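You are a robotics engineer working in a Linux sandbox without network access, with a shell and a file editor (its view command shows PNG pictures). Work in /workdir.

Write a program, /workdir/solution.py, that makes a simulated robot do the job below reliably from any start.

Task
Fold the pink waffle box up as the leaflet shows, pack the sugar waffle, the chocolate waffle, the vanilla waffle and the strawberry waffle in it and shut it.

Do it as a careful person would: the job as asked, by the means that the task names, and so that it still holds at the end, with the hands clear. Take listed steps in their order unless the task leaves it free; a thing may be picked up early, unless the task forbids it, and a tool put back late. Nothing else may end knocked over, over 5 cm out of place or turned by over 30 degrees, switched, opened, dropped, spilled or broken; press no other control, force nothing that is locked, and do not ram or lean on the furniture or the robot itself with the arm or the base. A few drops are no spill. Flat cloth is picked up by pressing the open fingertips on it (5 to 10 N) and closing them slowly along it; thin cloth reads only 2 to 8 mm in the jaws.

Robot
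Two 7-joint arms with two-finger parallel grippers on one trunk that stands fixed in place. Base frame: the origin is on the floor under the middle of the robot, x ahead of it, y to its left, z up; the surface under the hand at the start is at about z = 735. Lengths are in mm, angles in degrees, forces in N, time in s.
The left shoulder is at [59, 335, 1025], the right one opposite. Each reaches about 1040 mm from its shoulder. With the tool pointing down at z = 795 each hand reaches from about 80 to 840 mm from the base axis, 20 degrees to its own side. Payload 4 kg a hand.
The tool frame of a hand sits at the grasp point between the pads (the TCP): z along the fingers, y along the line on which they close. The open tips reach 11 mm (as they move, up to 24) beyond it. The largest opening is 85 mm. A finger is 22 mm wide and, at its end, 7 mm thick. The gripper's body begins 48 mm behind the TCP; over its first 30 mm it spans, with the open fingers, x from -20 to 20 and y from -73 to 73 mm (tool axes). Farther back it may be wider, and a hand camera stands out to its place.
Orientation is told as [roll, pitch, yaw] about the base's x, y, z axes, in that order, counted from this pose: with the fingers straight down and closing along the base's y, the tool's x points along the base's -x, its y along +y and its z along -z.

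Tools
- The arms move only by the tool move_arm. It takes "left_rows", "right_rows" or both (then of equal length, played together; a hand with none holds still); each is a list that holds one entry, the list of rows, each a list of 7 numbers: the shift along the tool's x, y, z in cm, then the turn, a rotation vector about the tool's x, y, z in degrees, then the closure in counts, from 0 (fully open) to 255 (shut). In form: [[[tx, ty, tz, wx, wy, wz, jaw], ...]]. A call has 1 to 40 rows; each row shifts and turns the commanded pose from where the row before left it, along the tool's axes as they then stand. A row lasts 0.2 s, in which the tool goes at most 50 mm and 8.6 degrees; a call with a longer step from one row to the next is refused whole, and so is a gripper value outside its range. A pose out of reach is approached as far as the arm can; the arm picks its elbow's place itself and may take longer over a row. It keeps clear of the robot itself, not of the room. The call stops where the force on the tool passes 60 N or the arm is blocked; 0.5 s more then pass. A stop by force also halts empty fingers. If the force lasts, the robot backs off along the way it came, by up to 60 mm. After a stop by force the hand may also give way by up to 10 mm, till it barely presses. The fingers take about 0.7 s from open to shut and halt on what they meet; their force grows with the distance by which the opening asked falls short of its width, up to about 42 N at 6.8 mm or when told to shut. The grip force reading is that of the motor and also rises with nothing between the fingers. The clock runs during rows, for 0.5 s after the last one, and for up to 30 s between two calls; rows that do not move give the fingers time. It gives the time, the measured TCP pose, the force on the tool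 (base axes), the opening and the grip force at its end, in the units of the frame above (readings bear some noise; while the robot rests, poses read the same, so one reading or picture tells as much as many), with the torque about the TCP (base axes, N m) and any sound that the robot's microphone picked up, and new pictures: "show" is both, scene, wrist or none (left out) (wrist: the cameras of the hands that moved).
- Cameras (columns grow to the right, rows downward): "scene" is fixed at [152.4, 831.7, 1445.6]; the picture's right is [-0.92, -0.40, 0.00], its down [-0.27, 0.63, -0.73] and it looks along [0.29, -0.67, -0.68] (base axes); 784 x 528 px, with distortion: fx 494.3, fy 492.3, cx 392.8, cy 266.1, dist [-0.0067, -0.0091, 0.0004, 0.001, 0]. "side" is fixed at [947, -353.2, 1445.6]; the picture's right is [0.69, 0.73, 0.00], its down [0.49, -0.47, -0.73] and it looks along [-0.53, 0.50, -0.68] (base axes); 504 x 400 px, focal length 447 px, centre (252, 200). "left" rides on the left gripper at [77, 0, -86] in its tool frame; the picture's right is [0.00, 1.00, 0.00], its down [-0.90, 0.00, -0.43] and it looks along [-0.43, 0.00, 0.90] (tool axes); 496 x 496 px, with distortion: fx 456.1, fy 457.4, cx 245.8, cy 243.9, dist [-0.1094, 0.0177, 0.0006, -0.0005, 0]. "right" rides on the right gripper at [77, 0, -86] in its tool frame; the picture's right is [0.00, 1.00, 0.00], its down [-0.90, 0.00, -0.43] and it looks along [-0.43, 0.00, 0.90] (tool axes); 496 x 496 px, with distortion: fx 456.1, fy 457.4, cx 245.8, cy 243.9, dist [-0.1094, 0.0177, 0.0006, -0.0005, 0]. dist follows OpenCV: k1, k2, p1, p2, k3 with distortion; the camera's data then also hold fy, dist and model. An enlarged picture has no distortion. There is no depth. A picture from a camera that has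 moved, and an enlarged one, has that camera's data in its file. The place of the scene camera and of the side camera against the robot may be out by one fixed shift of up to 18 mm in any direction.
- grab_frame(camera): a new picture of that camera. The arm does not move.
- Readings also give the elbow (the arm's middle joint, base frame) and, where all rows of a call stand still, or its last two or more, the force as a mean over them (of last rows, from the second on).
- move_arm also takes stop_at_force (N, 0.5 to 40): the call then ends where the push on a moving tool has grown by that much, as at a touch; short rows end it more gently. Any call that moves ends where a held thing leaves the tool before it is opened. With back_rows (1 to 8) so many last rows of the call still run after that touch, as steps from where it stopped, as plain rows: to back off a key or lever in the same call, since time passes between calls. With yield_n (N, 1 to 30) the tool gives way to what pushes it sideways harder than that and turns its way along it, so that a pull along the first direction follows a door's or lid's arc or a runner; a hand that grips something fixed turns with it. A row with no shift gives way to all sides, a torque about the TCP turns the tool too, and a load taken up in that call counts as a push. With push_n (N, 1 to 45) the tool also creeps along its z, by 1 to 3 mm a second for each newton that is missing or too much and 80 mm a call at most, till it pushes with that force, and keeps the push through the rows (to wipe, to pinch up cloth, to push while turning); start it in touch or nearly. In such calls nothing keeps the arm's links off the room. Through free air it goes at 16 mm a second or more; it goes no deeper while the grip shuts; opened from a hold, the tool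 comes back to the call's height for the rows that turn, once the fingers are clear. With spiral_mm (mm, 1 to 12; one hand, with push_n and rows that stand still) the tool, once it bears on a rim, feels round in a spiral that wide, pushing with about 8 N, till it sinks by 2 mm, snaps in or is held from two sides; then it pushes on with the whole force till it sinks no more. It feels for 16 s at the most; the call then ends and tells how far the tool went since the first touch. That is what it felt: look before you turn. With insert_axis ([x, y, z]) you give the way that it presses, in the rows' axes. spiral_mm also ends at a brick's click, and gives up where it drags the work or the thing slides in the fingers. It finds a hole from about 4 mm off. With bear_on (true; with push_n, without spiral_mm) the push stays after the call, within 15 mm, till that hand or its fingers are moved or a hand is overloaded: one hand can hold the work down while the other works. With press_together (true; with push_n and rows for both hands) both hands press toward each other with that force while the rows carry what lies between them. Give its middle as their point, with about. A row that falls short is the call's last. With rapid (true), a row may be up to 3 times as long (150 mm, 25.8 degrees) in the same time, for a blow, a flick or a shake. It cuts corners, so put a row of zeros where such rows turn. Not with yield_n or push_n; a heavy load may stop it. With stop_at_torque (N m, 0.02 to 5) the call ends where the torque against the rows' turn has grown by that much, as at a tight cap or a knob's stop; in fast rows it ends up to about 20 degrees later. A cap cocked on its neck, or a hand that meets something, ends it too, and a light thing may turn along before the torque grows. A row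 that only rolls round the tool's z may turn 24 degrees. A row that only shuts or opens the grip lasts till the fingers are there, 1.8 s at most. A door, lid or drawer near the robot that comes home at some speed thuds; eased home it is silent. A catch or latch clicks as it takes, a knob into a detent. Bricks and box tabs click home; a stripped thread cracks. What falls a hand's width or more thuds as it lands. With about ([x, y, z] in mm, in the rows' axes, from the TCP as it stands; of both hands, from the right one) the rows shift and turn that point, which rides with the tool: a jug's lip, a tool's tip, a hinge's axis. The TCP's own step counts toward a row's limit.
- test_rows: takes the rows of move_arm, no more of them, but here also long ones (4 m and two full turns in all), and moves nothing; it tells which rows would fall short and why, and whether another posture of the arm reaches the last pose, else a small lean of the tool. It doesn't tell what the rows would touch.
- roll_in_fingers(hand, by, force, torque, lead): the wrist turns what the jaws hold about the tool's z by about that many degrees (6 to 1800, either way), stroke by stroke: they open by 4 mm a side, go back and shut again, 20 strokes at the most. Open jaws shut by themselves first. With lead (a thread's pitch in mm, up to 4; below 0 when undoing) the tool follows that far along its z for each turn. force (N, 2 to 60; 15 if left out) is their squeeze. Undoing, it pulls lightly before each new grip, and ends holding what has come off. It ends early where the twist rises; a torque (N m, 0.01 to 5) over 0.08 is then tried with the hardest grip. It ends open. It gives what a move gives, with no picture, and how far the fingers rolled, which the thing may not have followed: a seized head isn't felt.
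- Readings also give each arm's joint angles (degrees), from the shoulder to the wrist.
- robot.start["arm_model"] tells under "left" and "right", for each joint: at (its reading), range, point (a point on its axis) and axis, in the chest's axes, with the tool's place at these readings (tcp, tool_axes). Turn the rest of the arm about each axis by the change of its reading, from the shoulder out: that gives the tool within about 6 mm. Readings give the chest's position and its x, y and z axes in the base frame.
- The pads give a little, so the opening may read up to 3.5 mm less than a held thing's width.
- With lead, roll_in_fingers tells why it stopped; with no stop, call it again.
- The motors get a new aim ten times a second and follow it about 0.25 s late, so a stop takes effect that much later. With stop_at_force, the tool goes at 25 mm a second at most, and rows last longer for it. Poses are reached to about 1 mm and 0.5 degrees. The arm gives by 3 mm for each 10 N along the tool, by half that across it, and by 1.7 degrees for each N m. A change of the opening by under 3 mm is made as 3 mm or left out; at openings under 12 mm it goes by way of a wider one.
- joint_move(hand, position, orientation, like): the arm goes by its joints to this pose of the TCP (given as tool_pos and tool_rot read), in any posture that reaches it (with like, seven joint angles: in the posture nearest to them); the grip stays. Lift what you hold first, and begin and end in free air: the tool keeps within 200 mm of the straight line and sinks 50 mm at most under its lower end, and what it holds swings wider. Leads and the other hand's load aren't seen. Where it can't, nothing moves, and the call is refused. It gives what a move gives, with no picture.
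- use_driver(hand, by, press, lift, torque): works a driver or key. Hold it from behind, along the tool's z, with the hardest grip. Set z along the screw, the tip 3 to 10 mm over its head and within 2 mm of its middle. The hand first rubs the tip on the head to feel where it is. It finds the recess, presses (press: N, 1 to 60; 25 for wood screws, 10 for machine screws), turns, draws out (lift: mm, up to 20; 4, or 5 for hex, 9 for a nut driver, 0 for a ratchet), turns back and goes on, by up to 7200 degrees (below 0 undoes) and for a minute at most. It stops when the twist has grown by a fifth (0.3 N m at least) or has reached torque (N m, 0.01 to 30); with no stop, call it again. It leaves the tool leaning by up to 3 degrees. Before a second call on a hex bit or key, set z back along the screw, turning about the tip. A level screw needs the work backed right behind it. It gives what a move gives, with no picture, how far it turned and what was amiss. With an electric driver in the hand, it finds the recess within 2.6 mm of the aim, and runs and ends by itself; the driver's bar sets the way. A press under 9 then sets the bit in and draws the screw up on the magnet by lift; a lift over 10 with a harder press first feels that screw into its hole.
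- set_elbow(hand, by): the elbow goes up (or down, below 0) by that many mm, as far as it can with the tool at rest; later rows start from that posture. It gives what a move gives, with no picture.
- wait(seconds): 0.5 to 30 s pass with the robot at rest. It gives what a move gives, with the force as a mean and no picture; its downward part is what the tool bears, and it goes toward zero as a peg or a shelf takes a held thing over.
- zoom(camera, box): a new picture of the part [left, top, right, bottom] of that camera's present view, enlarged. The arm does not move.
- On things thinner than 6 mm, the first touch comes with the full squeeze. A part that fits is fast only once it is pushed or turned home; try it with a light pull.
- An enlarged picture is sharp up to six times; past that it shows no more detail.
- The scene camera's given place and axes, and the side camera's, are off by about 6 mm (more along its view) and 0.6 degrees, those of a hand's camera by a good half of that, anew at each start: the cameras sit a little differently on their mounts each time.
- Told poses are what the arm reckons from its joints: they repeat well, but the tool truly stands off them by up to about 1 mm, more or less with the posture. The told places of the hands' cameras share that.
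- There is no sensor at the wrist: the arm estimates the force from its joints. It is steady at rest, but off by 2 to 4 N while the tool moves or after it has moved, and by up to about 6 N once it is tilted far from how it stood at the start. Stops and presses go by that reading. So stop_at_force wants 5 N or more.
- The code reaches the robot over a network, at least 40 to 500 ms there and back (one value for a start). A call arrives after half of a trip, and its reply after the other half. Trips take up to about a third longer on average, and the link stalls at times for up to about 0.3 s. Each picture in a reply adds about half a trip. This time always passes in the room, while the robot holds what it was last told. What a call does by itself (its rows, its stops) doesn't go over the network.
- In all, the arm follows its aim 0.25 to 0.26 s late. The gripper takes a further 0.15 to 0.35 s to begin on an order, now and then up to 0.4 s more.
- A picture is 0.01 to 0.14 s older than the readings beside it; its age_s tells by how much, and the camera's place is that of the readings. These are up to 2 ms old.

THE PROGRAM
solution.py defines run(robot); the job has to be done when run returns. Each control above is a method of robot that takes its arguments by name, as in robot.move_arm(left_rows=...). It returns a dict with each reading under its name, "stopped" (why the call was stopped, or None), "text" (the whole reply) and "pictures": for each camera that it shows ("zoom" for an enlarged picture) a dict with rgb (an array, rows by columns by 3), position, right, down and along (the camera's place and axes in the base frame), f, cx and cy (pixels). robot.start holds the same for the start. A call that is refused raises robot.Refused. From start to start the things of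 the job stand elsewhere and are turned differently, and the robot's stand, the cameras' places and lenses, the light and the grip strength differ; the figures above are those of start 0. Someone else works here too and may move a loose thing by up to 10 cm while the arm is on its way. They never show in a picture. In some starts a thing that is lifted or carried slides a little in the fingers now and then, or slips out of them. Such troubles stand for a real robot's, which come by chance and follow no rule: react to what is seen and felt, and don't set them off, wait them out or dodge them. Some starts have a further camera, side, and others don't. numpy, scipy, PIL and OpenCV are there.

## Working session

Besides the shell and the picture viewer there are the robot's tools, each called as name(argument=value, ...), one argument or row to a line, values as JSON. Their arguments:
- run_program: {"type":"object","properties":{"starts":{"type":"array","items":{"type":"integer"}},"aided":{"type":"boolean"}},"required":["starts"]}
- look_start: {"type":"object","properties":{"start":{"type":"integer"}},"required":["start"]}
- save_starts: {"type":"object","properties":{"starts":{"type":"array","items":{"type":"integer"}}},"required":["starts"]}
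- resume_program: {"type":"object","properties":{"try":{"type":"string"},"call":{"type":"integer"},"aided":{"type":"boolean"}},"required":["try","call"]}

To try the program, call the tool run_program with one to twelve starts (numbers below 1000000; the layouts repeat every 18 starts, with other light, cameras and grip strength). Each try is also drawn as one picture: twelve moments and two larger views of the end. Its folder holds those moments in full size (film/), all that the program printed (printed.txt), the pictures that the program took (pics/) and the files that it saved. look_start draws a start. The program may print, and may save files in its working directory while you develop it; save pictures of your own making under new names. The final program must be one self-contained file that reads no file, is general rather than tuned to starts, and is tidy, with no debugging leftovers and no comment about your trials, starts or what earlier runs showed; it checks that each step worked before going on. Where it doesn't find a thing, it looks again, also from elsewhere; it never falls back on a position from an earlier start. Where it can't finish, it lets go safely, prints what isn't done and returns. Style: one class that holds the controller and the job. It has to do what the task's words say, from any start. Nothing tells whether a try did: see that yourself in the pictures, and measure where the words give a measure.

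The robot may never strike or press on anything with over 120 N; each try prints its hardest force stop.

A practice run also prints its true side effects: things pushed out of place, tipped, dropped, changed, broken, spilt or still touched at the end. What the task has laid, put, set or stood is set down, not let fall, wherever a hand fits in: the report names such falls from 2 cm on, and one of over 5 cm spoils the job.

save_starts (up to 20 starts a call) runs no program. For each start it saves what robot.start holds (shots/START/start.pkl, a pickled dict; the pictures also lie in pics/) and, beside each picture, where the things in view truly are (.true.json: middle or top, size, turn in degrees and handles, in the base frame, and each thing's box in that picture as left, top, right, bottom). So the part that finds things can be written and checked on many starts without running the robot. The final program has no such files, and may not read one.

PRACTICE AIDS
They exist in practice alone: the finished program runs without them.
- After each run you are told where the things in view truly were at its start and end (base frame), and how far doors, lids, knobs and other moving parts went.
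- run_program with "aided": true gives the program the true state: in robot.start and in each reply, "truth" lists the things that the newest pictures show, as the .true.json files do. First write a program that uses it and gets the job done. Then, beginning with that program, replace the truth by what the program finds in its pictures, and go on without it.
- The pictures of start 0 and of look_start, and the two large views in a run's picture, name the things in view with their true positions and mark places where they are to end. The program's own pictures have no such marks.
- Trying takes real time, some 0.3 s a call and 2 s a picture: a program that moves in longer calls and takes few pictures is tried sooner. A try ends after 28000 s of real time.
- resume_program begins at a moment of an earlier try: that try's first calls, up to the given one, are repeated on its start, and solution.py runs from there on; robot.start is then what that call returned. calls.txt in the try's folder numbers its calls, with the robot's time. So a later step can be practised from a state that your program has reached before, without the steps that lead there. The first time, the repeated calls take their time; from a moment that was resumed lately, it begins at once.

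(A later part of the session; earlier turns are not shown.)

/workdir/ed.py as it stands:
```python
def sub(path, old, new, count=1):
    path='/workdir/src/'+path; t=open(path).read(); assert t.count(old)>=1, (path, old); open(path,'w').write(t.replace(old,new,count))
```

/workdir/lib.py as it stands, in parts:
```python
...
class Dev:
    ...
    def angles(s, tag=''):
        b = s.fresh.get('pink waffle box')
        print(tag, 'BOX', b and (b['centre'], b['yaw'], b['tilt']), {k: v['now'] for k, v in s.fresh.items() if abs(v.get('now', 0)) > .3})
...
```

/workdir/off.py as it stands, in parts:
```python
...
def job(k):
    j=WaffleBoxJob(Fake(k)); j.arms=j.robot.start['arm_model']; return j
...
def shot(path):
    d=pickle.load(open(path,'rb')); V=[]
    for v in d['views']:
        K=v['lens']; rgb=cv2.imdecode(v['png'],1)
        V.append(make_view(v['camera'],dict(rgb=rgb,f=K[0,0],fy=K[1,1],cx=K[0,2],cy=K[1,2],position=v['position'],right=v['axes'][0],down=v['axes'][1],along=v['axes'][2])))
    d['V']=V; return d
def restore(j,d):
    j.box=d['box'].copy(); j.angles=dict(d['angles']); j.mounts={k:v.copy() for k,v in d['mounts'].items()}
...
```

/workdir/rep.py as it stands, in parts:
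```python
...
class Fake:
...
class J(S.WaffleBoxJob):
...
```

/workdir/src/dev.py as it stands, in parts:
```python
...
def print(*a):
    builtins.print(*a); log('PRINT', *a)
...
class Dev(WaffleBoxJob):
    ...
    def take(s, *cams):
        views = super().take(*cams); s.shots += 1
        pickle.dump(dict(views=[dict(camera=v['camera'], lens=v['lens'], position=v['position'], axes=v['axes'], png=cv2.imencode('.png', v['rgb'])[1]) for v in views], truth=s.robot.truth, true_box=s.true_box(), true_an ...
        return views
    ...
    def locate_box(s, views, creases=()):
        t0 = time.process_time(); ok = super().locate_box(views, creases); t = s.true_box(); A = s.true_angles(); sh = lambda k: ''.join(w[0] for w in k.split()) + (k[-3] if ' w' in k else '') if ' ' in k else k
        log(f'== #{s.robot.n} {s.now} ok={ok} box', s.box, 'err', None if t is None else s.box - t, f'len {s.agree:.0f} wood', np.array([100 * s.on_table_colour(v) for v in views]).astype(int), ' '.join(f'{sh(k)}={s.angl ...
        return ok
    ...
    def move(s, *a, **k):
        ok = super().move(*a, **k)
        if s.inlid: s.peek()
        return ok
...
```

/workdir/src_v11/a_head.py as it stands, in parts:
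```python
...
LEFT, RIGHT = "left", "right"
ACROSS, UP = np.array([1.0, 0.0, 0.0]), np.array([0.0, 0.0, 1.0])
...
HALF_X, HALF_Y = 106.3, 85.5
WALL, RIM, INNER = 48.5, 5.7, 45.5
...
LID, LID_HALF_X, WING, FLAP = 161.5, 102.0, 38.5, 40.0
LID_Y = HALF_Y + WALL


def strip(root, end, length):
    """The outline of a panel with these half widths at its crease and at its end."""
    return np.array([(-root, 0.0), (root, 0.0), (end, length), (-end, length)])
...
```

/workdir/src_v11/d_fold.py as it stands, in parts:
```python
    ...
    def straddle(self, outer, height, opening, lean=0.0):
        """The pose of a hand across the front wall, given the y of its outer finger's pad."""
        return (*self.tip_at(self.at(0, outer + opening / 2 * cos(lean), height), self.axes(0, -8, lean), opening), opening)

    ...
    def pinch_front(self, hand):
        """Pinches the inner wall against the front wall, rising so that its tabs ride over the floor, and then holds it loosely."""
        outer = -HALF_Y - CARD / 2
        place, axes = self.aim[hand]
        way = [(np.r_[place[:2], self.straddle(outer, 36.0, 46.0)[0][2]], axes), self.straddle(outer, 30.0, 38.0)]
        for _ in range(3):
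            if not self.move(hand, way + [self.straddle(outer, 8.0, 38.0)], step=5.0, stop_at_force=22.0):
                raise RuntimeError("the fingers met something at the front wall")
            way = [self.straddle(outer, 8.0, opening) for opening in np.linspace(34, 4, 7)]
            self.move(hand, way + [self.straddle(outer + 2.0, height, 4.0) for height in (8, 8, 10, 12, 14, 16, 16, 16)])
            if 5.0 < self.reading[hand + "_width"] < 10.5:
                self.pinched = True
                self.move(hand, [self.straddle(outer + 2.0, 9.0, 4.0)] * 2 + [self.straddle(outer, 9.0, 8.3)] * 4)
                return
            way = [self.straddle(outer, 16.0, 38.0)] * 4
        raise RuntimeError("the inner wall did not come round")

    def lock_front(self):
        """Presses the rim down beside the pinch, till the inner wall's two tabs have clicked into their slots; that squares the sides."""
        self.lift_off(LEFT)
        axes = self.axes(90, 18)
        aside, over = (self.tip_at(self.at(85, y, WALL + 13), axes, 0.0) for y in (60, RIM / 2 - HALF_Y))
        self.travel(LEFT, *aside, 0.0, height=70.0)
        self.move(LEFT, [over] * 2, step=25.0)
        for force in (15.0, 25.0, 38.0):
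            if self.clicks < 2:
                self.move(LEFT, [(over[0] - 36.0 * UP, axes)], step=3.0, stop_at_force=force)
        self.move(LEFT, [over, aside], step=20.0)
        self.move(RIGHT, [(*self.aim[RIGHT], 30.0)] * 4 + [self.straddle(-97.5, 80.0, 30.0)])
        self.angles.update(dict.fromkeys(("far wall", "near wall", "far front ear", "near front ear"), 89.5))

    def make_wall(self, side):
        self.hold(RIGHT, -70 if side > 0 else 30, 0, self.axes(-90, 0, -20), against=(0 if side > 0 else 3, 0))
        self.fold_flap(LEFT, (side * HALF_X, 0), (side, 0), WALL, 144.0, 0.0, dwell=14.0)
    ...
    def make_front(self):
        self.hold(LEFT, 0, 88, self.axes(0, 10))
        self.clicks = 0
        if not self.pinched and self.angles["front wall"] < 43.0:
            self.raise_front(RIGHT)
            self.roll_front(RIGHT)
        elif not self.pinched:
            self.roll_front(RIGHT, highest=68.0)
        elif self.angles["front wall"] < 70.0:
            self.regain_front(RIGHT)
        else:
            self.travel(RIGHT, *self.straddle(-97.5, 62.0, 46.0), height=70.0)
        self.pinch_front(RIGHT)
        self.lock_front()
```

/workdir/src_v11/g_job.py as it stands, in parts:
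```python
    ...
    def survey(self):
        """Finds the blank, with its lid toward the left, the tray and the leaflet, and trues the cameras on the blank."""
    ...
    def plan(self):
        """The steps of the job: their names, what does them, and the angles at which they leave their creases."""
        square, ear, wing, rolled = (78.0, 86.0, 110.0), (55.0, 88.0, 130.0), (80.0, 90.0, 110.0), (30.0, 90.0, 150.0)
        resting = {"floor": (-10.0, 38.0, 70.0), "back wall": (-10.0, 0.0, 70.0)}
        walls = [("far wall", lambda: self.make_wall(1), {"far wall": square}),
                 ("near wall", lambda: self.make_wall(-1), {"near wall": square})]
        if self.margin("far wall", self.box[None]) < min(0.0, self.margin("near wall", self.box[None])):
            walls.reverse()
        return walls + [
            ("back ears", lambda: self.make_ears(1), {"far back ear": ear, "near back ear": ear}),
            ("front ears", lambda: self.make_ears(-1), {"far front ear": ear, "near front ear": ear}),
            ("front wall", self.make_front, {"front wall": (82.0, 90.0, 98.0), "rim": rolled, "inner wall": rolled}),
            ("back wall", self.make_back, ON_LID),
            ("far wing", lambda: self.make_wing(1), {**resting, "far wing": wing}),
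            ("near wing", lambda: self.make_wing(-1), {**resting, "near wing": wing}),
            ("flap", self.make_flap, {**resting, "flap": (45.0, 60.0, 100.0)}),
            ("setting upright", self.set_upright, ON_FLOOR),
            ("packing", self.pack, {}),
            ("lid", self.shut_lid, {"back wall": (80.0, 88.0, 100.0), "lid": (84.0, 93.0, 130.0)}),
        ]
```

```bash
cd /workdir && cat src/c_see.py; ls *.py | tr '\n' ' '
```

```text
    # ---------------------------------------------------------------- finding things

    def seen(self, view, points):
        """Points of the base frame in the axes of a view's camera."""
        return in_camera(view, self.mounts[view["camera"]], points)

    def agreement(self, views, colour, poses, inside, outside=None):
        """For each pose of a thing: how well its points show in its colour, and those around it as table."""
        score = np.zeros(len(poses))
        for view in views:
            own, wood = view[colour].astype(np.float32), view["wood"].astype(np.float32)
            for points, image in ((inside, own - 2 * wood), (outside, 0.5 * wood - own)):
                for first in range(0, len(poses) * (points is not None), 5000):
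                    pixels = to_pixels(view, self.seen(view, placed(poses[first:first + 5000], points)))
                    score[first:first + 5000] += sample(image, pixels).mean(1)
        return score

    def search(self, views, colour, around, reach, swing, inside, outside=None, step=12.0):
        """The pose of a thing that agrees best with the views, and how well it does."""
        best = np.asarray(around, float)
        for _ in range(3):
            poses = best + grid(steps(reach, step), steps(reach, step), steps(swing, step / 3))
            score = self.agreement(views, colour, poses, inside, outside)
            best = poses[np.argmax(score - 1e-5 * np.linalg.norm(poses - best, axis=1))]
            reach, swing, step = 1.5 * step, step / 2, step / 3
        return best, score.max()

    def patch(self, views, colour, size, height=0.0):
        """The middle of the square of this size, on the table in reach, that shows most of a colour."""
        xs, ys = np.arange(150.0, 900.0, 10.0), np.arange(-600.0, 800.0, 10.0)
        points = grid(xs, ys, [TABLE + height])
        votes = sum(sample(view[colour] - 1.0 * view["wood"], to_pixels(view, self.seen(view, points))) for view in views)
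        votes = cv2.blur(np.maximum(votes, -0.2).reshape(len(xs), len(ys)), (int(size / 10),) * 2)
        return np.array([*points[np.argmax(votes), :2], 0.0])

    def box_points(self, **changes):
        """Points all over the box as it is folded now, or with some angles changed, in the box frame."""
        panels, points, _ = edge_points(24.0)
        middles = np.array([[*outline.mean(0), 0.0] for *_, outline in PANELS.values()])
        return folded({**self.angles, **changes}, panels, points + 0.05 * (middles[panels] - points))

    def box_mask(self, view):
        """The pixels of a view that the box should cover."""
        faces = [np.c_[outline, np.full(len(outline), side * CARD / 2)] @ axes.T + origin
                 for axes, origin, (*_, outline) in zip(*panel_frames(self.angles), PANELS.values()) for side in (-1, 1)]
        return silhouette(view, [self.seen(view, placed(self.box, face)) for face in faces])

    def outline_matches(self, view, reach):
        """Pairs the box's outline, as it should show, with the nearest edges between pink and table.

        Gives the points' panels, their places in them, the outline's normals and the edges' pixels.
        """
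        panels, points, directions = edge_points(5.0)

        def shown(which, local):
            return self.seen(view, placed(self.box, folded(self.angles, which, local)))

        mask = self.box_mask(view)
        middle = shown(panels, points)
        pixels = to_pixels(view, middle)
        normals = (to_pixels(view, shown(panels, points + directions)) - pixels)[:, ::-1] * (1, -1)
        normals /= np.linalg.norm(normals, axis=1, keepdims=True) + 1e-9
        normals *= np.sign(sample(mask, pixels - 4 * normals) - sample(mask, pixels + 4 * normals))[:, None]
        face = np.sign(np.sum((to_pixels(view, shown(panels, points + UP)) - pixels) * normals, 1))
        points = points + face[:, None] * CARD / 2 * UP
        pixels = to_pixels(view, shown(panels, points))
        keep = (middle[:, 2] > 40) & (sample(mask, pixels + 2 * normals) < 0.2) & (sample(mask, pixels - 4 * normals) > 0.8)
        keep &= sample(mask, pixels + 7 * normals) < 0.2

        scale = view["lens"][0, 0] / np.maximum(middle[:, 2], 40.0)
        fringe = (FRINGE * scale + 0.3)[:, None] * normals
        offsets = steps(min(45.0, np.max(scale[keep], initial=1.0) * reach + 2.0), 1.0)
        line = (pixels + fringe)[:, None] + offsets[:, None] * normals[:, None]
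        level = sample(view["yellowness"], line) - 0.33
        inward = (2.5 + 1.5 * scale)[:, None, None] * normals[:, None]
        edge = (level < 0) & (np.roll(level, -1, 1) >= 0) & (np.abs(offsets) < scale[:, None] * reach + 1.0)
        edge &= (sample(view["pink"], line - inward) > 0.9) & (sample(view["wood"], line + 3 * normals[:, None]) > 0.9)
        edge[:, -1] = False
        rows = np.flatnonzero(keep & edge.any(1))
        nearest = np.argmin(np.where(edge, np.abs(offsets + 0.5), np.inf), 1)[rows]
        offset = offsets[nearest] + level[rows, nearest] / (level[rows, nearest] - level[rows, nearest + 1])
        return panels[rows], points[rows], normals[rows], pixels[rows] + offset[:, None] * normals[rows]

    def fit_box(self, views, creases=(), cameras=(), reaches=(12.0, 6.0, 3.0)):
        """Fits the box's pose, the angles of some creases and the mounts of some cameras to its outline.

        Gives the length of outline that agrees.
        """
        def state():
            return np.r_[self.box, [self.angles[name] for name in creases], *[self.mounts[name] for name in cameras]]

        def adopt(values):
            self.box = values[:3].copy()
            self.angles.update(zip(creases, values[3:]))
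            self.mounts.update(zip(cameras, values[3 + len(creases):].reshape(-1, 6).copy()))

        def misses(values):
            adopt(values)
            result = []
            for view, (panels, points, normals, pixels) in zip(views, matches):
                shown = self.seen(view, placed(self.box, folded(self.angles, panels, points)))
                scale = view["lens"][0, 0] / shown[:, 2]
                result.append(np.sum((to_pixels(view, shown) - pixels) * normals, 1) / np.hypot(0.8, 0.7 * scale))
            return np.concatenate(result)

        expected = np.r_[state()[:3 + len(creases)], np.zeros(6 * len(cameras))]
        doubt = np.r_[3.0, 3.0, 1.0, [4.0] * len(creases), *[MOUNT_DOUBT[name in (LEFT, RIGHT)] for name in cameras]]
        for reach in reaches:
            matches = [self.outline_matches(view, reach) for view in views]
            softness = max(1.0, reach / 4)
            fit = least_squares(lambda values: np.r_[soften(misses(values), softness), (values - expected) / doubt],
                                state(), method="lm", diff_step=1e-5, x_scale=doubt, ftol=1e-4)
            agreeing = np.abs(misses(fit.x)) < 1.5
        return 5.0 * agreeing.sum()

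    def true_cameras(self, views):
        """Fits the cameras' mounts to the box's outline: first on the hands, then the fixed ones, which may be far off."""
        near = list(filter(on_hand, views))
        self.box, _ = self.search(near, "pink", self.box, 60.0, 8.0, self.box_points())
        self.fit_box(near, cameras=(LEFT, RIGHT), reaches=(25.0, 12.0))
        for camera in self.mounts.keys() - {LEFT, RIGHT}:
            own = [view for view in views if view["camera"] == camera]
            shown, _ = self.search(own, "pink", self.box, 72.0, 0.0, self.box_points())
            self.mounts[camera][:3] += own[0]["axes"][:, :2] @ (self.box - shown)[:2]
        self.fit_box(views, cameras=list(self.mounts), reaches=(12.0, 12.0, 6.0, 3.0))

    def take(self, *cameras):
        """New views from these cameras, or from all."""
        return [make_view(name, self.robot.grab_frame(camera=name)["pictures"][name], self.casts[name]) for name in cameras or self.mounts]

    def balance(self, views):
        """Learns each camera's colour cast from these views, and gives them back without it."""
        self.casts = {camera: colour_cast([view for view in views if view["camera"] == camera]) for camera in self.casts}
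        return [make_view(view["camera"], view["picture"], self.casts[view["camera"]]) for view in views]

    def track(self, views, colour, pose, inside, outside=None):
        """A thing's pose, which is changed only where another one agrees clearly better with the views."""
        best, score = self.search(views, colour, pose, 120.0, 30.0, inside, outside, step=15.0)
        return best if score > self.agreement(views, colour, pose[None], inside, outside)[0] + 0.25 else pose

    def on_table_colour(self, view):
        """The share of the box's points that a view shows as table, of those that it shows as table or box."""
        pixels = to_pixels(view, self.seen(view, placed(self.box, self.box_points())))
        wood, pink = sample(view["wood"], pixels).sum(), sample(view["pink"], pixels).sum()
        return wood / (wood + pink + 30.0)

    def scan_crease(self, views, crease):
        """Sets a crease to the angle with which the box covers most pink and least table."""
        expected, scores = self.angles[crease], {}
        for angle in np.r_[expected, np.arange(0.0, 125.0, 8.0)]:
            self.angles[crease] = angle
            scores[angle] = -2.0 * abs(angle - expected)
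            for view in views:
                mask = self.box_mask(view).astype(bool)
                area = (np.linalg.norm(view["position"] - self.at(0, 0, 0)) / view["lens"][0, 0]) ** 2
                scores[angle] += min(area, 1.5) * (int(view["pink"][mask].sum()) - int(view["wood"][mask].sum()))
        self.angles[crease] = max(scores, key=scores.get)

    def locate_box(self, views, creases=()):
        """Updates the box's pose and the angles of these creases; tells whether the views bear them out.

        A lid that is nearly shut has no outline of its own, so its angle is told only by what it covers.
        """
        for crease in creases:
            self.scan_crease(views, crease)
        before = self.box
        self.box = self.track(views, "pink", self.box, self.box_points())
        if self.box is not before:
            self.fit_box(views, reaches=(25.0, 12.0))
            for crease in creases:
                self.scan_crease(views, crease)
        raised = [crease for crease in PANELS if crease in (*creases, "floor") and crease != "lid" and self.angles[crease] > 0.0]
        outline = self.fit_box(views, raised)
        return outline > 400.0 and max(map(self.on_table_colour, views)) < 0.3

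    def locate_tray(self, views):
        """Finds the tray, where a hand's camera shows something blue with waffles on it, or follows it if it has been moved."""
        ring = np.vstack([grid(np.linspace(-0.9, 0.9, 10), [-1, 1], [1]), grid([-1, 1], np.linspace(-0.9, 0.9, 10), [1])])
        points = np.vstack([ring * (TRAY - (4, 4, 2)), ring * (TRAY - (12, 12, 7))]), ring * (TRAY + (10, 10, -12))
        if self.tray is not None:
            self.tray = self.track(views, "blue", self.tray, *points)
            return
        for view in filter(on_hand, views):
            middle = view["position"] + view["axes"][2] * (TABLE - view["position"][2]) / view["axes"][2, 2]
            waffles = [pose for pose, *_ in self.find_waffles(view, middle, reach=300.0)]
            if len(waffles) > 1:
                pose, score = self.search(views, "blue", np.mean(waffles, 0), 110.0, 90.0, *points)
                if score > 0.6 and sum(on_tray(pose, waffle) for waffle in waffles) > 1:
                    self.tray = pose
                    return

    def locate_leaflet(self, views):
        """Finds the leaflet, or follows it if it has been moved."""
        across = np.linspace(-1, 1, 13) * (LEAFLET_HALF_WIDTH - 4)
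        face = grid([0.0], across, [3.0, 8.0, 50.0, 110.0])
        beside = grid([0.0], np.array([-1, 1]) * (LEAFLET_HALF_WIDTH + 12), np.arange(5.0, 50.0, 10.0))
        face, beside = (points + LEAFLET_SLOPE * points[:, 2:] * ACROSS for points in (face, beside))
        points = face, np.vstack([beside, grid([-5.0, -20.0], across, [0.0])])
        if self.leaflet is None:
            middle = self.patch(filter(on_hand, views), "white", 200.0)
            pose, _ = self.search(views, "white", middle - (100.0, 0.0, 0.0), 200.0, 45.0, *points, step=18.0)
        else:
            pose = self.track(views, "white", self.leaflet, *points)
        if pose is not self.leaflet:
            pose, score = self.search(views, "white", pose, 120.0, 4.0, *points, step=6.0)
            self.leaflet = pose if score > 0.6 else self.leaflet

    def locate_neighbours(self, views):
        self.locate_tray(views)
        self.locate_leaflet(views)

    def find_waffles(self, view, middle, top=24.0, reach=220.0):
        """The waffles around a point whose tops lie about this high over the table: pose, top and flavour, clearest first.

        They are known by their five by three dark pockets, and told apart by the colour of the ridges.
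        One whose pockets show clearly too large or too small lies higher or lower than that.
        """
        offsets = steps(reach, 1.0)
        pixels = to_pixels(view, self.seen(view, placed((*middle[:2], 0.0), grid(offsets, offsets, [top]))))
        red = sample(view["rgb"][..., 0], pixels).reshape(len(offsets), -1)
        light = np.log(red + 8.0)
        depth = cv2.GaussianBlur(light, (0, 0), 5.0) - cv2.GaussianBlur(light, (0, 0), 1.3)
        contrast = np.sqrt(cv2.GaussianBlur(depth ** 2, (0, 0), 4.0) + 0.07 ** 2)
        depth = cv2.GaussianBlur(np.tanh(2.0 * depth / contrast), (0, 0), 1.0)
        pockets = grid(steps(2, 1.0), steps(1, 1.0), [0.0]) * (*POCKET_PITCH, 0.0)
        ridges = np.vstack([grid(np.arange(-2.5, 3), steps(1, 1.0), [0.0]), grid(steps(2, 1.0), np.arange(-1.5, 2), [0.0])])
        ridges *= (*POCKET_PITCH, 0.0)

        def score(poses, size=1.0):
            values = [sample(depth, placed(poses, size * points)[..., 1::-1] + reach).mean(1) for points in (pockets, ridges)]
            return values[0] - values[1]

        smooth = cv2.GaussianBlur(depth, (0, 0), 2.5)
        spots = np.argwhere((smooth == cv2.dilate(smooth, np.ones((7, 7)))) & (smooth > 0.3)) - reach
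        poses = np.array([(*spot, yaw) for spot in spots for yaw in np.arange(0.0, 180.0, 4.0)]).reshape(-1, 3)
        waffles = []
        for pose in poses[np.argsort(-score(poses))[:200]]:
            for step in (1.0, 0.3):
                near = pose + step * grid(*[steps(3, 1.0)] * 3)
                pose = near[np.argmax(score(near))]
            waffles.append(max((score(pose[None], size)[0], size, *pose) for size in 1.0 + steps(0.13, 0.02)))
        found = []
        for value, size, x, y, yaw in sorted(waffles, reverse=True):
            shown = np.array([middle[0] + x, middle[1] + y, yaw])
            point = np.array([*shown[:2], TABLE + top])
            if abs(size - 1.0) > 0.05:
                point = view["position"] + (point - view["position"]) / size
            pose, height = np.array([*point[:2], yaw]), point[2] - TABLE
            overlaps = any(np.all(np.abs(within(other, placed(pose, pockets))) < WAFFLE, 1).any() for other, *_ in found)
            if value > 1.15 and not overlaps:
                found.append((pose, height, self.flavour(view, placed(shown, size * ridges + top * UP))))
        return found

    def flavour(self, view, ridges):
        pixels = to_pixels(view, self.seen(view, ridges))
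        light, redness, yellowness = (sample(view[name], pixels) for name in ("light", "redness", "yellowness"))
        look = np.array([np.median(light) / np.percentile(light, 85), np.median(redness), np.median(yellowness)])
        return min(FLAVOURS, key=lambda flavour: np.linalg.norm(look - FLAVOURS[flavour]))

build.py col.py col2.py col3.py col4.py ed.py exp.py exp2.py exp3.py exp4.py exp5.py exp6.py exp_b.py exp_c.py exp_c2.py exp_c3.py exp_c4.py exp_d.py exp_dw.py exp_front.py exp_g.py exp_h.py exp_i.py exp_j.py exp_retry.py exp_roll.py fake.py final_v10.py final_v11.py final_v9.py frontstats.py gr.py gr2.py handview.py lay.py leafscan.py lib.py off.py packed_sheet.py rect.py rep.py rep_all.py solution.py solution_baseline.py solution_v6.py st_.py t1.py t10.py t11.py t12.py t13.py t14.py t15.py t16.py t17.py t2.py t20.py t21.py t22.py t23.py t24.py t25.py t26.py t3.py t4.py t5.py t6.py t7.py t8.py t9.py 
```

```bash
cd /workdir && cat rep.py; echo ------; cat off.py | head -40; echo -----; cat fake.py | head -40; cat runs/113_start7009/pics/333_right.json; python3 - <<'E'
import glob,pickle,collections
c=collections.Counter()
for f in glob.glob('runs/*/mark_setting_upright.pkl')+glob.glob('runs/*/mark_lid.pkl')+glob.glob('runs/*/mark_back_wall.pkl'):
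    c[(f.split('/')[1][:3],f.split('mark_')[1])]+=1
print(sorted(c.items()))
E
```

```text
import json,glob,pickle,numpy as np,cv2,sys,os
import solution as S
np.set_printoptions(precision=2,suppress=True,linewidth=200)
def pics(run):
    out=[]
    for f in sorted(glob.glob(f'runs/{run}/pics/*.json')):
        n,cam=os.path.basename(f)[:-5].split('_'); out.append((int(n),cam,f))
    return out
def load(f):
    d=json.load(open(f)); d['rgb']=cv2.imread(f[:-4]+'png')[...,::-1]; return d
class Fake:
    class Refused(Exception): pass
    def __init__(s,run):
        s.p=pics(run); s.start=dict(pickle.load(open('shots/3017/start.pkl','rb')))
        s.start['pictures']={c:load(f) for c in ('scene','right','left','side') for n,cc,f in s.p if n==0 and cc==c}; s.p=[x for x in s.p if x[0]]; s.i=0
    def grab_frame(s,camera):
        n,c,f=s.p[s.i]; s.i+=1; assert c==camera,(n,c,camera); return {'pictures':{c:load(f)}}
class J(S.WaffleBoxJob):
    def travel(s,h,g,a,*r,**k): s.aim[h]=(g,a)
    swing_to=travel
    talk=True
    def search(s,views,colour,around,*a,**k):
        r=super().search(views,colour,around,*a,**k)
        if colour!='pink' and s.talk: print('  search',colour,len(views),around,'->',r[0],round(r[1],2))
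        return r
if __name__=='__main__':
    j=J(Fake(sys.argv[1])); j.survey(); print(j.box,j.tray,j.leaflet,j.robot.p[j.robot.i][0]); print(j.mounts)
------
import pickle, glob, numpy as np
txt=''.join(open(p).read() for p in sorted(glob.glob('/workdir/src/[a-z]_*.py')) if 'z_run' not in p)
exec(txt)
np.set_printoptions(precision=1, suppress=True, linewidth=220)
class Fake:
    def __init__(s,k): s.start=pickle.load(open(f'/workdir/shots/{k}/start.pkl','rb'))
def job(k):
    j=WaffleBoxJob(Fake(k)); j.arms=j.robot.start['arm_model']; return j
def chain(j,h,q):
    tcp,ax,pts,d=j.kinematics(h,np.array(q,float)); return np.array([pts[1],pts[3],pts[5],tcp-100*ax[:,2],tcp])
def segd(a,b,c,d):
    t=np.linspace(0,1,41)[:,None]; P=a+t*(b-a); Q=c+t*(d-c); return np.linalg.norm(P[:,None]-Q[None],axis=2).min()
def table(j,ql,qr):
    L=chain(j,LEFT,ql); R=chain(j,RIGHT,qr)
    return np.array([[segd(L[i],L[i+1],R[k],R[k+1]) for k in range(4)] for i in range(4)]),L,R
def shot(path):
    d=pickle.load(open(path,'rb')); V=[]
    for v in d['views']:
        K=v['lens']; rgb=cv2.imdecode(v['png'],1)
        V.append(make_view(v['camera'],dict(rgb=rgb,f=K[0,0],fy=K[1,1],cx=K[0,2],cy=K[1,2],position=v['position'],right=v['axes'][0],down=v['axes'][1],along=v['axes'][2])))
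    d['V']=V; return d
def restore(j,d):
    j.box=d['box'].copy(); j.angles=dict(d['angles']); j.mounts={k:v.copy() for k,v in d['mounts'].items()}
def draw(j,v,reach=3.):
    im=v['rgb'][...,::-1].copy(); m=j.box_mask(v); cs,_=cv2.findContours(m,cv2.RETR_LIST,cv2.CHAIN_APPROX_NONE); cv2.drawContours(im,cs,-1,(0,255,0),1)
    for p in j.outline_matches(v,reach)[3]: cv2.circle(im,tuple(np.round(p).astype(int)),1,(255,0,0),-1)
    return im
def tile(ims,n=4,size=(496,496)):
    ims=[cv2.copyMakeBorder(i[:size[1],:size[0]],0,max(0,size[1]-i.shape[0]),0,max(0,size[0]-i.shape[1]),0) for i in ims]
    while len(ims)%n: ims.append(0*ims[0])
    return np.vstack([np.hstack(ims[i:i+n]) for i in range(0,len(ims),n)])
-----
# dry run against a kinematic stand-in: catches typos before a real try, and tells how near the hands come to each other
import sys,pickle,os,numpy as np,json
from scipy.spatial.transform import Rotation as Ro
k=int(sys.argv[1]); src=open('/workdir/solution.py').read(); os.makedirs('/tmp/fake',exist_ok=True); os.chdir('/tmp/fake'); os.system('rm -f /tmp/fake/*')
G={}; exec(compile(src,'solution.py','exec'),G)
def balls(w):
    t=G['tip_reach'](w); B=[]
    for s in(-1,1):
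        B+=[(0,s*(w/2+3),t-8,11),(0,s*(w/2+10),t-28,14),(0,s*(w/2+15),t-48,20),(0,s*42,-62,24),(55,s*22,-125,28)]
    return np.array(B+[(0,0,-85,42),(77,0,-98,26),(-25,0,-104,32)]+[(0,0,-z,50) for z in range(125,330,25)])
class R:
    Refused=KeyError
    def __init__(s):
        s.start=pickle.load(open(f'/workdir/shots/{k}/start.pkl','rb')); s.r={a:b for a,b in s.start.items() if a not in('pictures','arm_model')}; s.r['text']=''; s.near={}
    def pose(s,h): return np.array(s.r[h+'_tool_pos']),Ro.from_euler('xyz',s.r[h+'_tool_rot'],degrees=True).as_matrix()@G['TOOL_DOWN']
    def gap(s):
        P=[]
        for h in('left','right'):
            p,A=s.pose(h); b=balls(min(85,s.r[h+'_width'])); P.append((p+b[:,:3]@A.T,b[:,3]))
        d=(np.linalg.norm(P[0][0][:,None]-P[1][0][None],axis=2)-P[0][1][:,None]-P[1][1][None]).min()
        f=sys._getframe(); names=[]
        while f: names.append(f.f_code.co_name); f=f.f_back
        key='/'.join(n for n in names[::-1] if n not in('<module>','run','script','whole','fold','<lambda>','call','move','move_arm','gap'))
        s.near[key]=min(s.near.get(key,999),d)
    def move_arm(s,**kw):
        s.r=dict(s.r)
        for h in('left','right'):
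            if h+'_rows' in kw:
                rows=kw[h+'_rows'][0]; assert 1<=len(rows)<=40
                p,A=s.pose(h)
                for w in rows:
                    assert np.linalg.norm(w[:3])<=5 and np.linalg.norm(w[3:6])<=8.6 and 0<=w[6]<=255,w
                    p=p+A@w[:3]*10; A=A@Ro.from_rotvec(w[3:6],degrees=True).as_matrix()
                    s.r[h+'_tool_pos']=list(p); s.r[h+'_tool_rot']=list(Ro.from_matrix(A@G['TOOL_DOWN']).as_euler('xyz',degrees=True)); s.r[h+'_width']=85*(1-w[6]/255); s.gap()
                s.r[h+'_wrist_force']=[0,0,kw.get('push_n',0)]; s.r['clock']+=.2*len(rows)+.7
        json.dumps(kw); return s.r
    def joint_move(s,hand,position,orientation,like):
        json.dumps([position,orientation,like]); s.r=dict(s.r); s.r[hand+'_tool_pos']=position; s.r[hand+'_tool_rot']=orientation; s.gap(); return s.r
    def wait(s,seconds): assert .5<=seconds<=30; s.r['clock']+=seconds; return s.r
    def grab_frame(s,camera): return dict(s.r,pictures={camera:s.start['pictures'][camera]})
{"position": [488.9, -71.9, 1086.7], "right": [0.9999, 0.0156, -0.0021], "down": [0.015, -0.9863, -0.1644], "along": [-0.0046, 0.1643, -0.9864], "f": 456.1, "cx": 245.8, "cy": 243.9, "fy": 457.4, "dist": [-0.1094, 0.0177, 0.0006, -0.0005, 0], "model": "radial", "age_s": 0.025}[(('031', 'back_wall.pkl'), 4), (('031', 'lid.pkl'), 3), (('032', 'back_wall.pkl'), 2), (('032', 'lid.pkl'), 2), (('037', 'back_wall.pkl'), 8), (('037', 'lid.pkl'), 6), (('044', 'back_wall.pkl'), 11), (('044', 'lid.pkl'), 10), (('046', 'back_wall.pkl'), 5), (('046', 'lid.pkl'), 4), (('049', 'lid.pkl'), 1), (('050', 'lid.pkl'), 1), (('051', 'lid.pkl'), 1), (('055', 'back_wall.pkl'), 1), (('055', 'lid.pkl'), 1), (('055', 'setting_upright.pkl'), 1), (('056', 'back_wall.pkl'), 9), (('056',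 'lid.pkl'), 9), (('056', 'setting_upright.pkl'), 9), (('057', 'back_wall.pkl'), 1), (('058', 'back_wall.pkl'), 1), (('059', 'back_wall.pkl'), 1), (('060', 'back_wall.pkl'), 9), (('060', 'lid.pkl'), 9), (('060', 'setting_upright.pkl'), 9), (('079', 'back_wall.pkl'), 11), (('079', 'lid.pkl'), 11), (('079', 'setting_upright.pkl'), 11), (('080', 'back_wall.pkl'), 5), (('080', 'lid.pkl'), 5), (('080', 'setting_upright.pkl'), 5)]
```

```bash
cd /workdir && python3 - <<'E'
from ed import sub
sub('d_fold.py', '''        """Presses the rim down beside the pinch, till the inner wall's two tabs have clicked into their slots; that squares the sides."""
''', '''        """Presses the rim down beside the pinch, till the inner wall's two tabs have clicked into their slots; that squares the sides.

        A loose pinch lets the wall sink easily, and a tight one draws the tabs off the slots' edges.
        """
''')
sub('d_fold.py', '''        for force in (15.0, 25.0, 38.0):
            if self.clicks < 2:
                self.move(LEFT, [(over[0] - 36.0 * UP, axes)], step=3.0, stop_at_force=force)
''', '''        for pinch, force in ((LOOSE_PINCH, 15.0), (LOOSE_PINCH, 25.0), (TIGHT_PINCH, 25.0), (TIGHT_PINCH, 38.0), (LOOSE_PINCH, 38.0)):
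            if self.clicks >= 2:
                break
            if pinch != self.opening[RIGHT]:
                self.move(RIGHT, [(*self.aim[RIGHT], pinch)] * 4)
            self.move(LEFT, [(over[0] - 36.0 * UP, axes)], step=3.0, stop_at_force=force)
''')
sub('d_fold.py', '''"far front ear", "near front ear"), 89.5))
''', '''"far front ear", "near front ear"), 89.5))
        if self.clicks < 2:
            raise RuntimeError("the inner wall's tabs have not clicked home")
''')
sub('d_fold.py', '''            way = [self.straddle(outer, 8.0, opening) for opening in np.linspace(34, 4, 7)]
            self.move(hand, way + [self.straddle(outer + 2.0, height, 4.0) for height in (8, 8, 10, 12, 14, 16, 16, 16)])
''', '''            way = [self.straddle(outer, 8.0, opening) for opening in np.linspace(34.0, TIGHT_PINCH, 7)]
            self.move(hand, way + [self.straddle(outer + 2.0, height, TIGHT_PINCH) for height in (8, 8, 10, 12, 14, 16, 16, 16)])
''')
sub('d_fold.py', '''[self.straddle(outer + 2.0, 9.0, 4.0)] * 2 + [self.straddle(outer, 9.0, 8.3)] * 4)''',
 '''[self.straddle(outer + 2.0, 9.0, TIGHT_PINCH)] * 2 + [self.straddle(outer, 9.0, LOOSE_PINCH)] * 4)''')
sub('d_fold.py', '''        self.clicks = 0
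        if not self.pinched and''', '''        if self.angles["front wall"] < 70.0:
            self.clicks = 0
        if not self.pinched and''')
sub('a_head.py', '''LID_Y = HALF_Y + WALL
''', '''LID_Y = HALF_Y + WALL

# The openings with which a hand holds the rolled front wall.
LOOSE_PINCH, TIGHT_PINCH = 8.3, 4.0
''')
E
cat > t27.py <<'E'
from off import *
import re,sys
from multiprocessing import Pool
def one(run):
    fs=sorted(glob.glob(run+'/shot_*.pkl'))
    d=shot(fs[-1]); j=job(3017); restore(j,d)
    if d['step']!='lid': return run,'-'
    exp={"back wall":88.,"lid":93.,"front wall":90.}
    j.angles.update(exp)
    ok=j.locate_box(d['V'],list(exp))
    return run,ok,{k:round(float(j.angles[k]),1) for k in exp},d['true_angles'].get('front wall')
if __name__=='__main__':
    runs=[f[:-13] for f in sorted(glob.glob('runs/0[4-9]*/mark_lid.pkl'))]
    for r in Pool(4).map(one,runs): print(*r)
E
python3 t27.py
```

```text
runs/044_start108 True {'back wall': 88.8, 'lid': 88.0, 'front wall': 90.6} 89.4
runs/044_start109 True {'back wall': 90.6, 'lid': 93.0, 'front wall': 88.6} 89.4
runs/044_start110 True {'back wall': 89.2, 'lid': 93.0, 'front wall': 91.4} 89.5
runs/044_start112 True {'back wall': 89.8, 'lid': 93.0, 'front wall': 88.8} 89.4
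runs/044_start113 True {'back wall': 89.4, 'lid': 93.0, 'front wall': 89.5} 89.5
runs/044_start114 True {'back wall': 89.6, 'lid': 80.0, 'front wall': 88.5} 89.4
runs/044_start115 True {'back wall': 89.1, 'lid': 93.0, 'front wall': 89.3} 89.4
runs/044_start117 True {'back wall': 90.0, 'lid': 88.0, 'front wall': 88.7} 89.4
runs/044_start118 True {'back wall': 88.6, 'lid': 93.0, 'front wall': 90.3} 89.5
runs/044_start122 True {'back wall': 89.6, 'lid': 93.0, 'front wall': 125.8} 89.4
runs/046_start1013 True {'back wall': 89.5, 'lid': 93.0, 'front wall': 88.6} 89.4
runs/046_start1014 True {'back wall': 89.6, 'lid': 93.0, 'front wall': 88.7} 89.4
runs/046_start1016 True {'back wall': 87.7, 'lid': 88.0, 'front wall': 91.7} 89.4
runs/046_start1017 True {'back wall': 87.0, 'lid': 88.0, 'front wall': 92.9} 89.5
runs/049_start1013 True {'back wall': 89.5, 'lid': 93.0, 'front wall': 88.6} 89.4
runs/050_start1015 True {'back wall': 89.8, 'lid': 88.0, 'front wall': 89.0} 89.4
runs/051_start1014 True {'back wall': 89.6, 'lid': 93.0, 'front wall': 89.2} 89.4
runs/055_start1016 True {'back wall': 85.6, 'lid': 93.0, 'front wall': 93.5} 89.4
runs/056_start2016 True {'back wall': 89.5, 'lid': 88.0, 'front wall': 88.9} 89.4
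runs/056_start2017 True {'back wall': 89.4, 'lid': 88.0, 'front wall': 89.6} 89.5
runs/056_start2018 True {'back wall': 88.6, 'lid': 88.0, 'front wall': 90.4} 89.4
runs/056_start2019 True {'back wall': 89.7, 'lid': 93.0, 'front wall': 88.8} 89.4
runs/056_start2020 True {'back wall': 90.0, 'lid': 93.0, 'front wall': 88.9} 89.5
runs/056_start2021 True {'back wall': 89.6, 'lid': 93.0, 'front wall': 91.3} 89.5
runs/056_start2022 True {'back wall': 85.0, 'lid': 93.0, 'front wall': 93.4} 89.5
runs/056_start2023 True {'back wall': 85.0, 'lid': 93.0, 'front wall': 94.6} 89.5
runs/056_start2024 True {'back wall': 89.2, 'lid': 93.0, 'front wall': 88.8} 89.5
runs/060_start2025 True {'back wall': 89.9, 'lid': 93.0, 'front wall': 87.7} 89.5
runs/060_start2026 True {'back wall': 86.9, 'lid': 93.0, 'front wall': 92.4} 89.4
runs/060_start2027 True {'back wall': 90.0, 'lid': 93.0, 'front wall': 89.3} 89.4
runs/060_start2028 True {'back wall': 89.2, 'lid': 96.0, 'front wall': 89.0} 89.4
runs/060_start2029 True {'back wall': 88.8, 'lid': 93.0, 'front wall': 90.1} 89.5
runs/060_start2030 True {'back wall': 89.1, 'lid': 88.0, 'front wall': 88.9} 89.5
runs/060_start2031 True {'back wall': 89.7, 'lid': 93.0, 'front wall': 89.0} 89.4
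runs/060_start2032 True {'back wall': 88.9, 'lid': 93.0, 'front wall': 88.8} 89.4
runs/060_start2033 True {'back wall': 88.8, 'lid': 93.0, 'front wall': 90.4} 89.5
runs/079_start3017 True {'back wall': 89.6, 'lid': 93.0, 'front wall': 89.2} 89.5
runs/079_start4014 True {'back wall': 89.8, 'lid': 93.0, 'front wall': 89.4} 89.5
runs/079_start4015 True {'back wall': 88.6, 'lid': 93.0, 'front wall': 91.3} 89.5
runs/079_start4033 True {'back wall': 87.2, 'lid': 93.0, 'front wall': 91.6} 89.5
runs/079_start4043 True {'back wall': 85.8, 'lid': 93.0, 'front wall': 93.0} 89.5
runs/079_start4067 True {'back wall': 91.0, 'lid': 93.0, 'front wall': 86.8} 89.5
runs/079_start4074 True {'back wall': 90.1, 'lid': 93.0, 'front wall': 88.7} 89.4
runs/079_start4096 True {'back wall': 88.5, 'lid': 93.0, 'front wall': 88.8} 89.4
runs/079_start4099 True {'back wall': 90.0, 'lid': 93.0, 'front wall': 89.5} 89.5
runs/079_start4104 True {'back wall': 88.2, 'lid': 93.0, 'front wall': 89.5} 89.4
runs/079_start4113 True {'back wall': 89.9, 'lid': 93.0, 'front wall': 89.3} 89.4
runs/080_start4001 True {'back wall': 90.0, 'lid': 93.0, 'front wall': 89.5} 89.5
runs/080_start4034 True {'back wall': 84.5, 'lid': 93.0, 'front wall': 98.5} 89.5
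runs/080_start4063 True {'back wall': 89.9, 'lid': 93.0, 'front wall': 89.0} 89.4
runs/080_start4072 True {'back wall': 89.5, 'lid': 93.0, 'front wall': 90.6} 89.4
runs/080_start4086 True {'back wall': 88.2, 'lid': 88.0, 'front wall': 88.2} 89.5
```

```bash
cd /workdir && python3 - <<'E'
from ed import sub
sub('g_job.py', '''{"back wall": (80.0, 88.0, 100.0), "lid": (84.0, 93.0, 130.0)}''', '''{"back wall": (80.0, 88.0, 100.0), "lid": (84.0, 93.0, 130.0), "front wall": (70.0, 90.0, 150.0)}''')
E
python3 build.py final && cat > t28.py <<'E'
from rep import *
for run in ('113_start7009','113_start7008','113_start7002'):
    j=J(Fake(run)); j.talk=False; j.survey()
    j.robot.i=len(j.robot.p)-4; V=j.take()
    j.angles={k:89.5 for k in j.angles}; j.angles.update({'floor':0.,'flap':85.,'back wall':88.,'lid':93.,'front wall':90.})
    j.box=np.array({'113_start7009':[485.,36,1],'113_start7008':[486.,126,0],'113_start7002':[489.,101,1]}[run])
    print(run,j.locate_box(V,['back wall','lid','front wall']),j.box,{k:round(float(j.angles[k]),1) for k in ('back wall','lid','front wall')})
E
python3 t28.py; for s in 7006 7007 7009; do echo $s; cat runs/113_start$s/printed.txt; done; python3 packed_sheet.py 113; cat src/f_pack.py
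```

```text
113_start7009 True [484.93  34.48   1.15] {'back wall': 88.0, 'lid': 104.0, 'front wall': 40.8}
113_start7008 True [486.59 126.27   0.22] {'back wall': 89.1, 'lid': 88.0, 'front wall': 88.9}
113_start7002 True [489.75  99.49   0.59] {'back wall': 88.6, 'lid': 93.0, 'front wall': 90.3}
7006
Trying again: the waffle is not where it should be.
The box is folded, packed and shut.
7007
Trying again: a waffle has slipped out of the fingers.
The box is folded, packed and shut.
7009
Trying again: a waffle has slipped out of the fingers.
The box is folded, packed and shut.

    # ---------------------------------------------------------------- packing

    def look_down(self, point, height=190.0):
        """A view from the right hand's camera, straight down on a point, or as near to that as the left hand allows."""
        y = min(point[1] - 30.0, self.aim[LEFT][0][1] - 215.0)
        self.travel(RIGHT, np.array([point[0], y, TABLE + height]), attitude(-90, 0, -25), FULL_OPENING)
        return self.take(RIGHT)[0]

    def seek_waffle(self, flavour, places):
        """Looks at these places, then all round the tray, till it finds a waffle; gives its pose and its top's height."""
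        around = [self.tray[:2] + offset for offset in ((0, 0), (0, 180), (0, -150), (120, 0), (-80, 0))]
        for place in list(places) + around + [self.box[:2]]:
            view = self.look_down(place, 230.0)
            for pose, top, kind in self.find_waffles(view, place):
                if kind == flavour:
                    self.locate_tray([view])
                    flat = WAFFLE[2] + (4.0 if on_tray(self.tray, pose) else CARD if self.in_box(pose, 0.0) else 0.0)
                    return pose, top if top > flat + 8.0 else flat
        raise RuntimeError(f"the {flavour} waffle is not to be found")

    def in_box(self, pose, size=WAFFLE):
        """Whether a rectangle of this half size around a pose lies within the walls."""
        corners = within(self.box, placed(pose, grid([-1, 1], [-1, 1], [0]) * size))
        return bool(np.all(np.abs(corners[:, :2]) < (HALF_X, HALF_Y)))

    def waffle_near(self, place, top, leeway):
        """The pose, the top and the flavour of the waffle that the right hand's camera shows this near to a place."""
        for waffle in self.find_waffles(self.take(RIGHT)[0], place, top, reach=90.0):
            if np.linalg.norm(waffle[0][:2] - place[:2]) < leeway:
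                return waffle
        raise RuntimeError("the waffle is not where it should be")

    def grip(self):
        """Closes the right hand on a waffle, so that it is held lightly and steadily."""
        place, axes = self.aim[RIGHT]
        opening = GRIP_OPENING
        for _ in range(6):
            self.move(RIGHT, [(place, axes, 56.0)])
            self.move(RIGHT, [(place, axes, opening)])
            width = self.reading["right_width"]
            self.rest(0.5)
            steady, squeeze = abs(self.reading["right_width"] - width) < 1.0, self.reading["right_gripper_force"]
            if steady and LIGHT_GRIP[0] < squeeze < LIGHT_GRIP[1]:
                self.carrying = True
                return
            opening += -0.8 if steady and squeeze <= LIGHT_GRIP[0] else 0.5
        raise RuntimeError("the fingers get no hold of the waffle")

    def draw_off_wall(self, pose, top):
        """Slides a waffle toward the middle of the box, with the fingertips resting on it."""
        place = np.array([*pose[:2], TABLE + top])
        inward = self.at(0, 0, top) - place
        self.travel(RIGHT, *self.tip_at(place + 35.0 * UP, attitude(-45 + wrap(pose[2] - 45, 180)), 30.0), 30.0, height=70.0)
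        self.shift(RIGHT, -37.0 * UP, step=3.0, stop_at_force=6.0)
        self.shift(RIGHT, 25.0 * inward / np.linalg.norm(inward), step=5.0, stop_at_force=8.0)
        self.shift(RIGHT, 50.0 * UP)

    def free_from_wall(self, pose, top):
        """Makes room for the fingers between a waffle and the box's wall; tells whether that was needed."""
        x, y, _ = within(self.box, np.array([*pose[:2], TABLE]))
        if self.in_box(pose, 0.0) and not self.in_box(pose, FINGER_ROOM):
            self.draw_off_wall(pose, top)
        elif abs(x) < HALF_X + WAFFLE[0] and -52.0 < y + HALF_Y < 0.0:
            self.drag(HANDLES["back wall"][1:], self.box + self.along(0, y + HALF_Y + 75.0, 0))
        else:
            return False
        return True

    def pick(self, flavour, pose, top):
        """Takes a waffle by its long sides, as far down as the fingers get; gives how far their tips are below its top."""
        def grasp(tips):
            return self.tip_at(np.array([*pose[:2], TABLE + tips]), attitude(-45 + wrap(pose[2] + 45, 180)), 50.0)

        opening, bite = (61.0, 6.0) if self.in_box(pose, 0.0) else (64.0, 15.0)
        self.travel(RIGHT, *grasp(top + 45.0), opening, height=70.0)
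        pose, top, kind = self.waffle_near(pose, top, 25.0)
        if kind != flavour:
            raise RuntimeError(f"the {flavour} waffle is not where it should be")
        if not self.move(RIGHT, [grasp(top + 20.0), grasp(top + 8.0)], stop_at_force=10.0):
            raise RuntimeError(f"the fingers met something over the {flavour} waffle")
        pose, *_ = self.waffle_near(pose, top, 8.0)
        if not self.move(RIGHT, [grasp(top + 6.0), grasp(top - bite)], step=4.0, stop_at_force=7.0):
            self.shift(RIGHT, 2.0 * UP)
            bite = grasp(top)[0][2] - self.aim[RIGHT][0][2]
            if bite < 4.0:
                raise RuntimeError(f"the fingers met something at the {flavour} waffle")
        self.grip()
        return bite

    def carry(self, x, y, bite):
        """Takes the waffle to just over a place in the box; it is kept low, and rises only to get over a wall."""
        low, high = CARRYING_HEIGHT, CROSSING_TOP - bite
        self.locate_box(self.take())
        for attempt in range(3):
            before, place = self.box, self.aim[RIGHT][0]
            if attempt == 0 and within(self.box, place)[1] < -HALF_Y - WAFFLE[1]:
                stops = [(-150.0, low), (-129.0, high), (-40.0, high), (-27.0, low), (y, low)]
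            elif attempt == 0 and self.in_box((*place[:2], 0.0), 0.0):
                stops = [(y, low)]
            else:
                stops = [(y, high), (y, low)]
            way = [self.tip_at(self.at(x, *stop), self.axes(0), 50.0) for stop in stops]
            self.shift(RIGHT, (way[0][0][2] - place[2]) * UP, step=20.0)
            free = self.move(RIGHT, way)
            self.locate_box(self.take())
            if free and np.linalg.norm(self.box - before) < 6.0:
                return
        raise RuntimeError("the way into the box is not free")

    def lay(self, flavour, bite):
        """Carries the waffle over its bed, sees how it sits in the fingers by now, and sets it down."""
        x, y, lean = BEDS[flavour]
        self.carry(x, y, bite)
        pose, top, _ = self.waffle_near(self.aim[RIGHT][0], CARRYING_HEIGHT + bite, 25.0)
        x -= (pose[:2] - self.aim[RIGHT][0][:2]) @ self.along(1, 0, 0)[:2]
        down = max(LOWEST_HEIGHT, CARD + WAFFLE[2] - (top - CARRYING_HEIGHT))
        way = [self.tip_at(self.at(x, y, tips), self.axes(0, 0, lean), 50.0) for tips in (CARRYING_HEIGHT, down + 20.0, down)]
        self.move(RIGHT, way[:2], step=20.0)
        self.move(RIGHT, way[2:], step=4.0, stop_at_force=7.0)
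        self.carrying = False
        self.move(RIGHT, [(*self.aim[RIGHT], 58.0)])
        self.shift(RIGHT, -70.0 * self.aim[RIGHT][1][:, 2])

    def packed(self):
        """The flavours of the waffles that lie flat in their beds."""
        view, flat = self.look_down(self.at(0, 0, 0)), CARD + WAFFLE[2]
        return {flavour for pose, top, flavour in self.find_waffles(view, self.box, flat, reach=130.0)
                if self.in_box(pose) and top < flat + 8.0 and np.linalg.norm(pose[:2] - self.at(*BEDS[flavour])[:2]) < 15.0}

    def pack(self):
        """Packs the waffles one by one. One that is moved or slips, even into the box, is looked for and taken again."""
        tries, places = dict.fromkeys(BEDS, 0), []
        while True:
            packed = self.packed()
            left = [flavour for flavour in BEDS if flavour not in packed]
            if not left:
                return
            flavour = min(left, key=lambda flavour: tries[flavour] // 3)
            tries[flavour] += 1
            if tries[flavour] > 3:
                raise RuntimeError(f"the {flavour} waffle did not get into the box")
            try:
                pose, top = self.seek_waffle(flavour, places)
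                if self.free_from_wall(pose, top):
                    self.check()
                else:
                    self.lay(flavour, self.pick(flavour, pose, top))
                    places = []
            except RuntimeError as trouble:
                places = [self.aim[RIGHT][0][:2]]
                self.recover(trouble)
                self.check()
```

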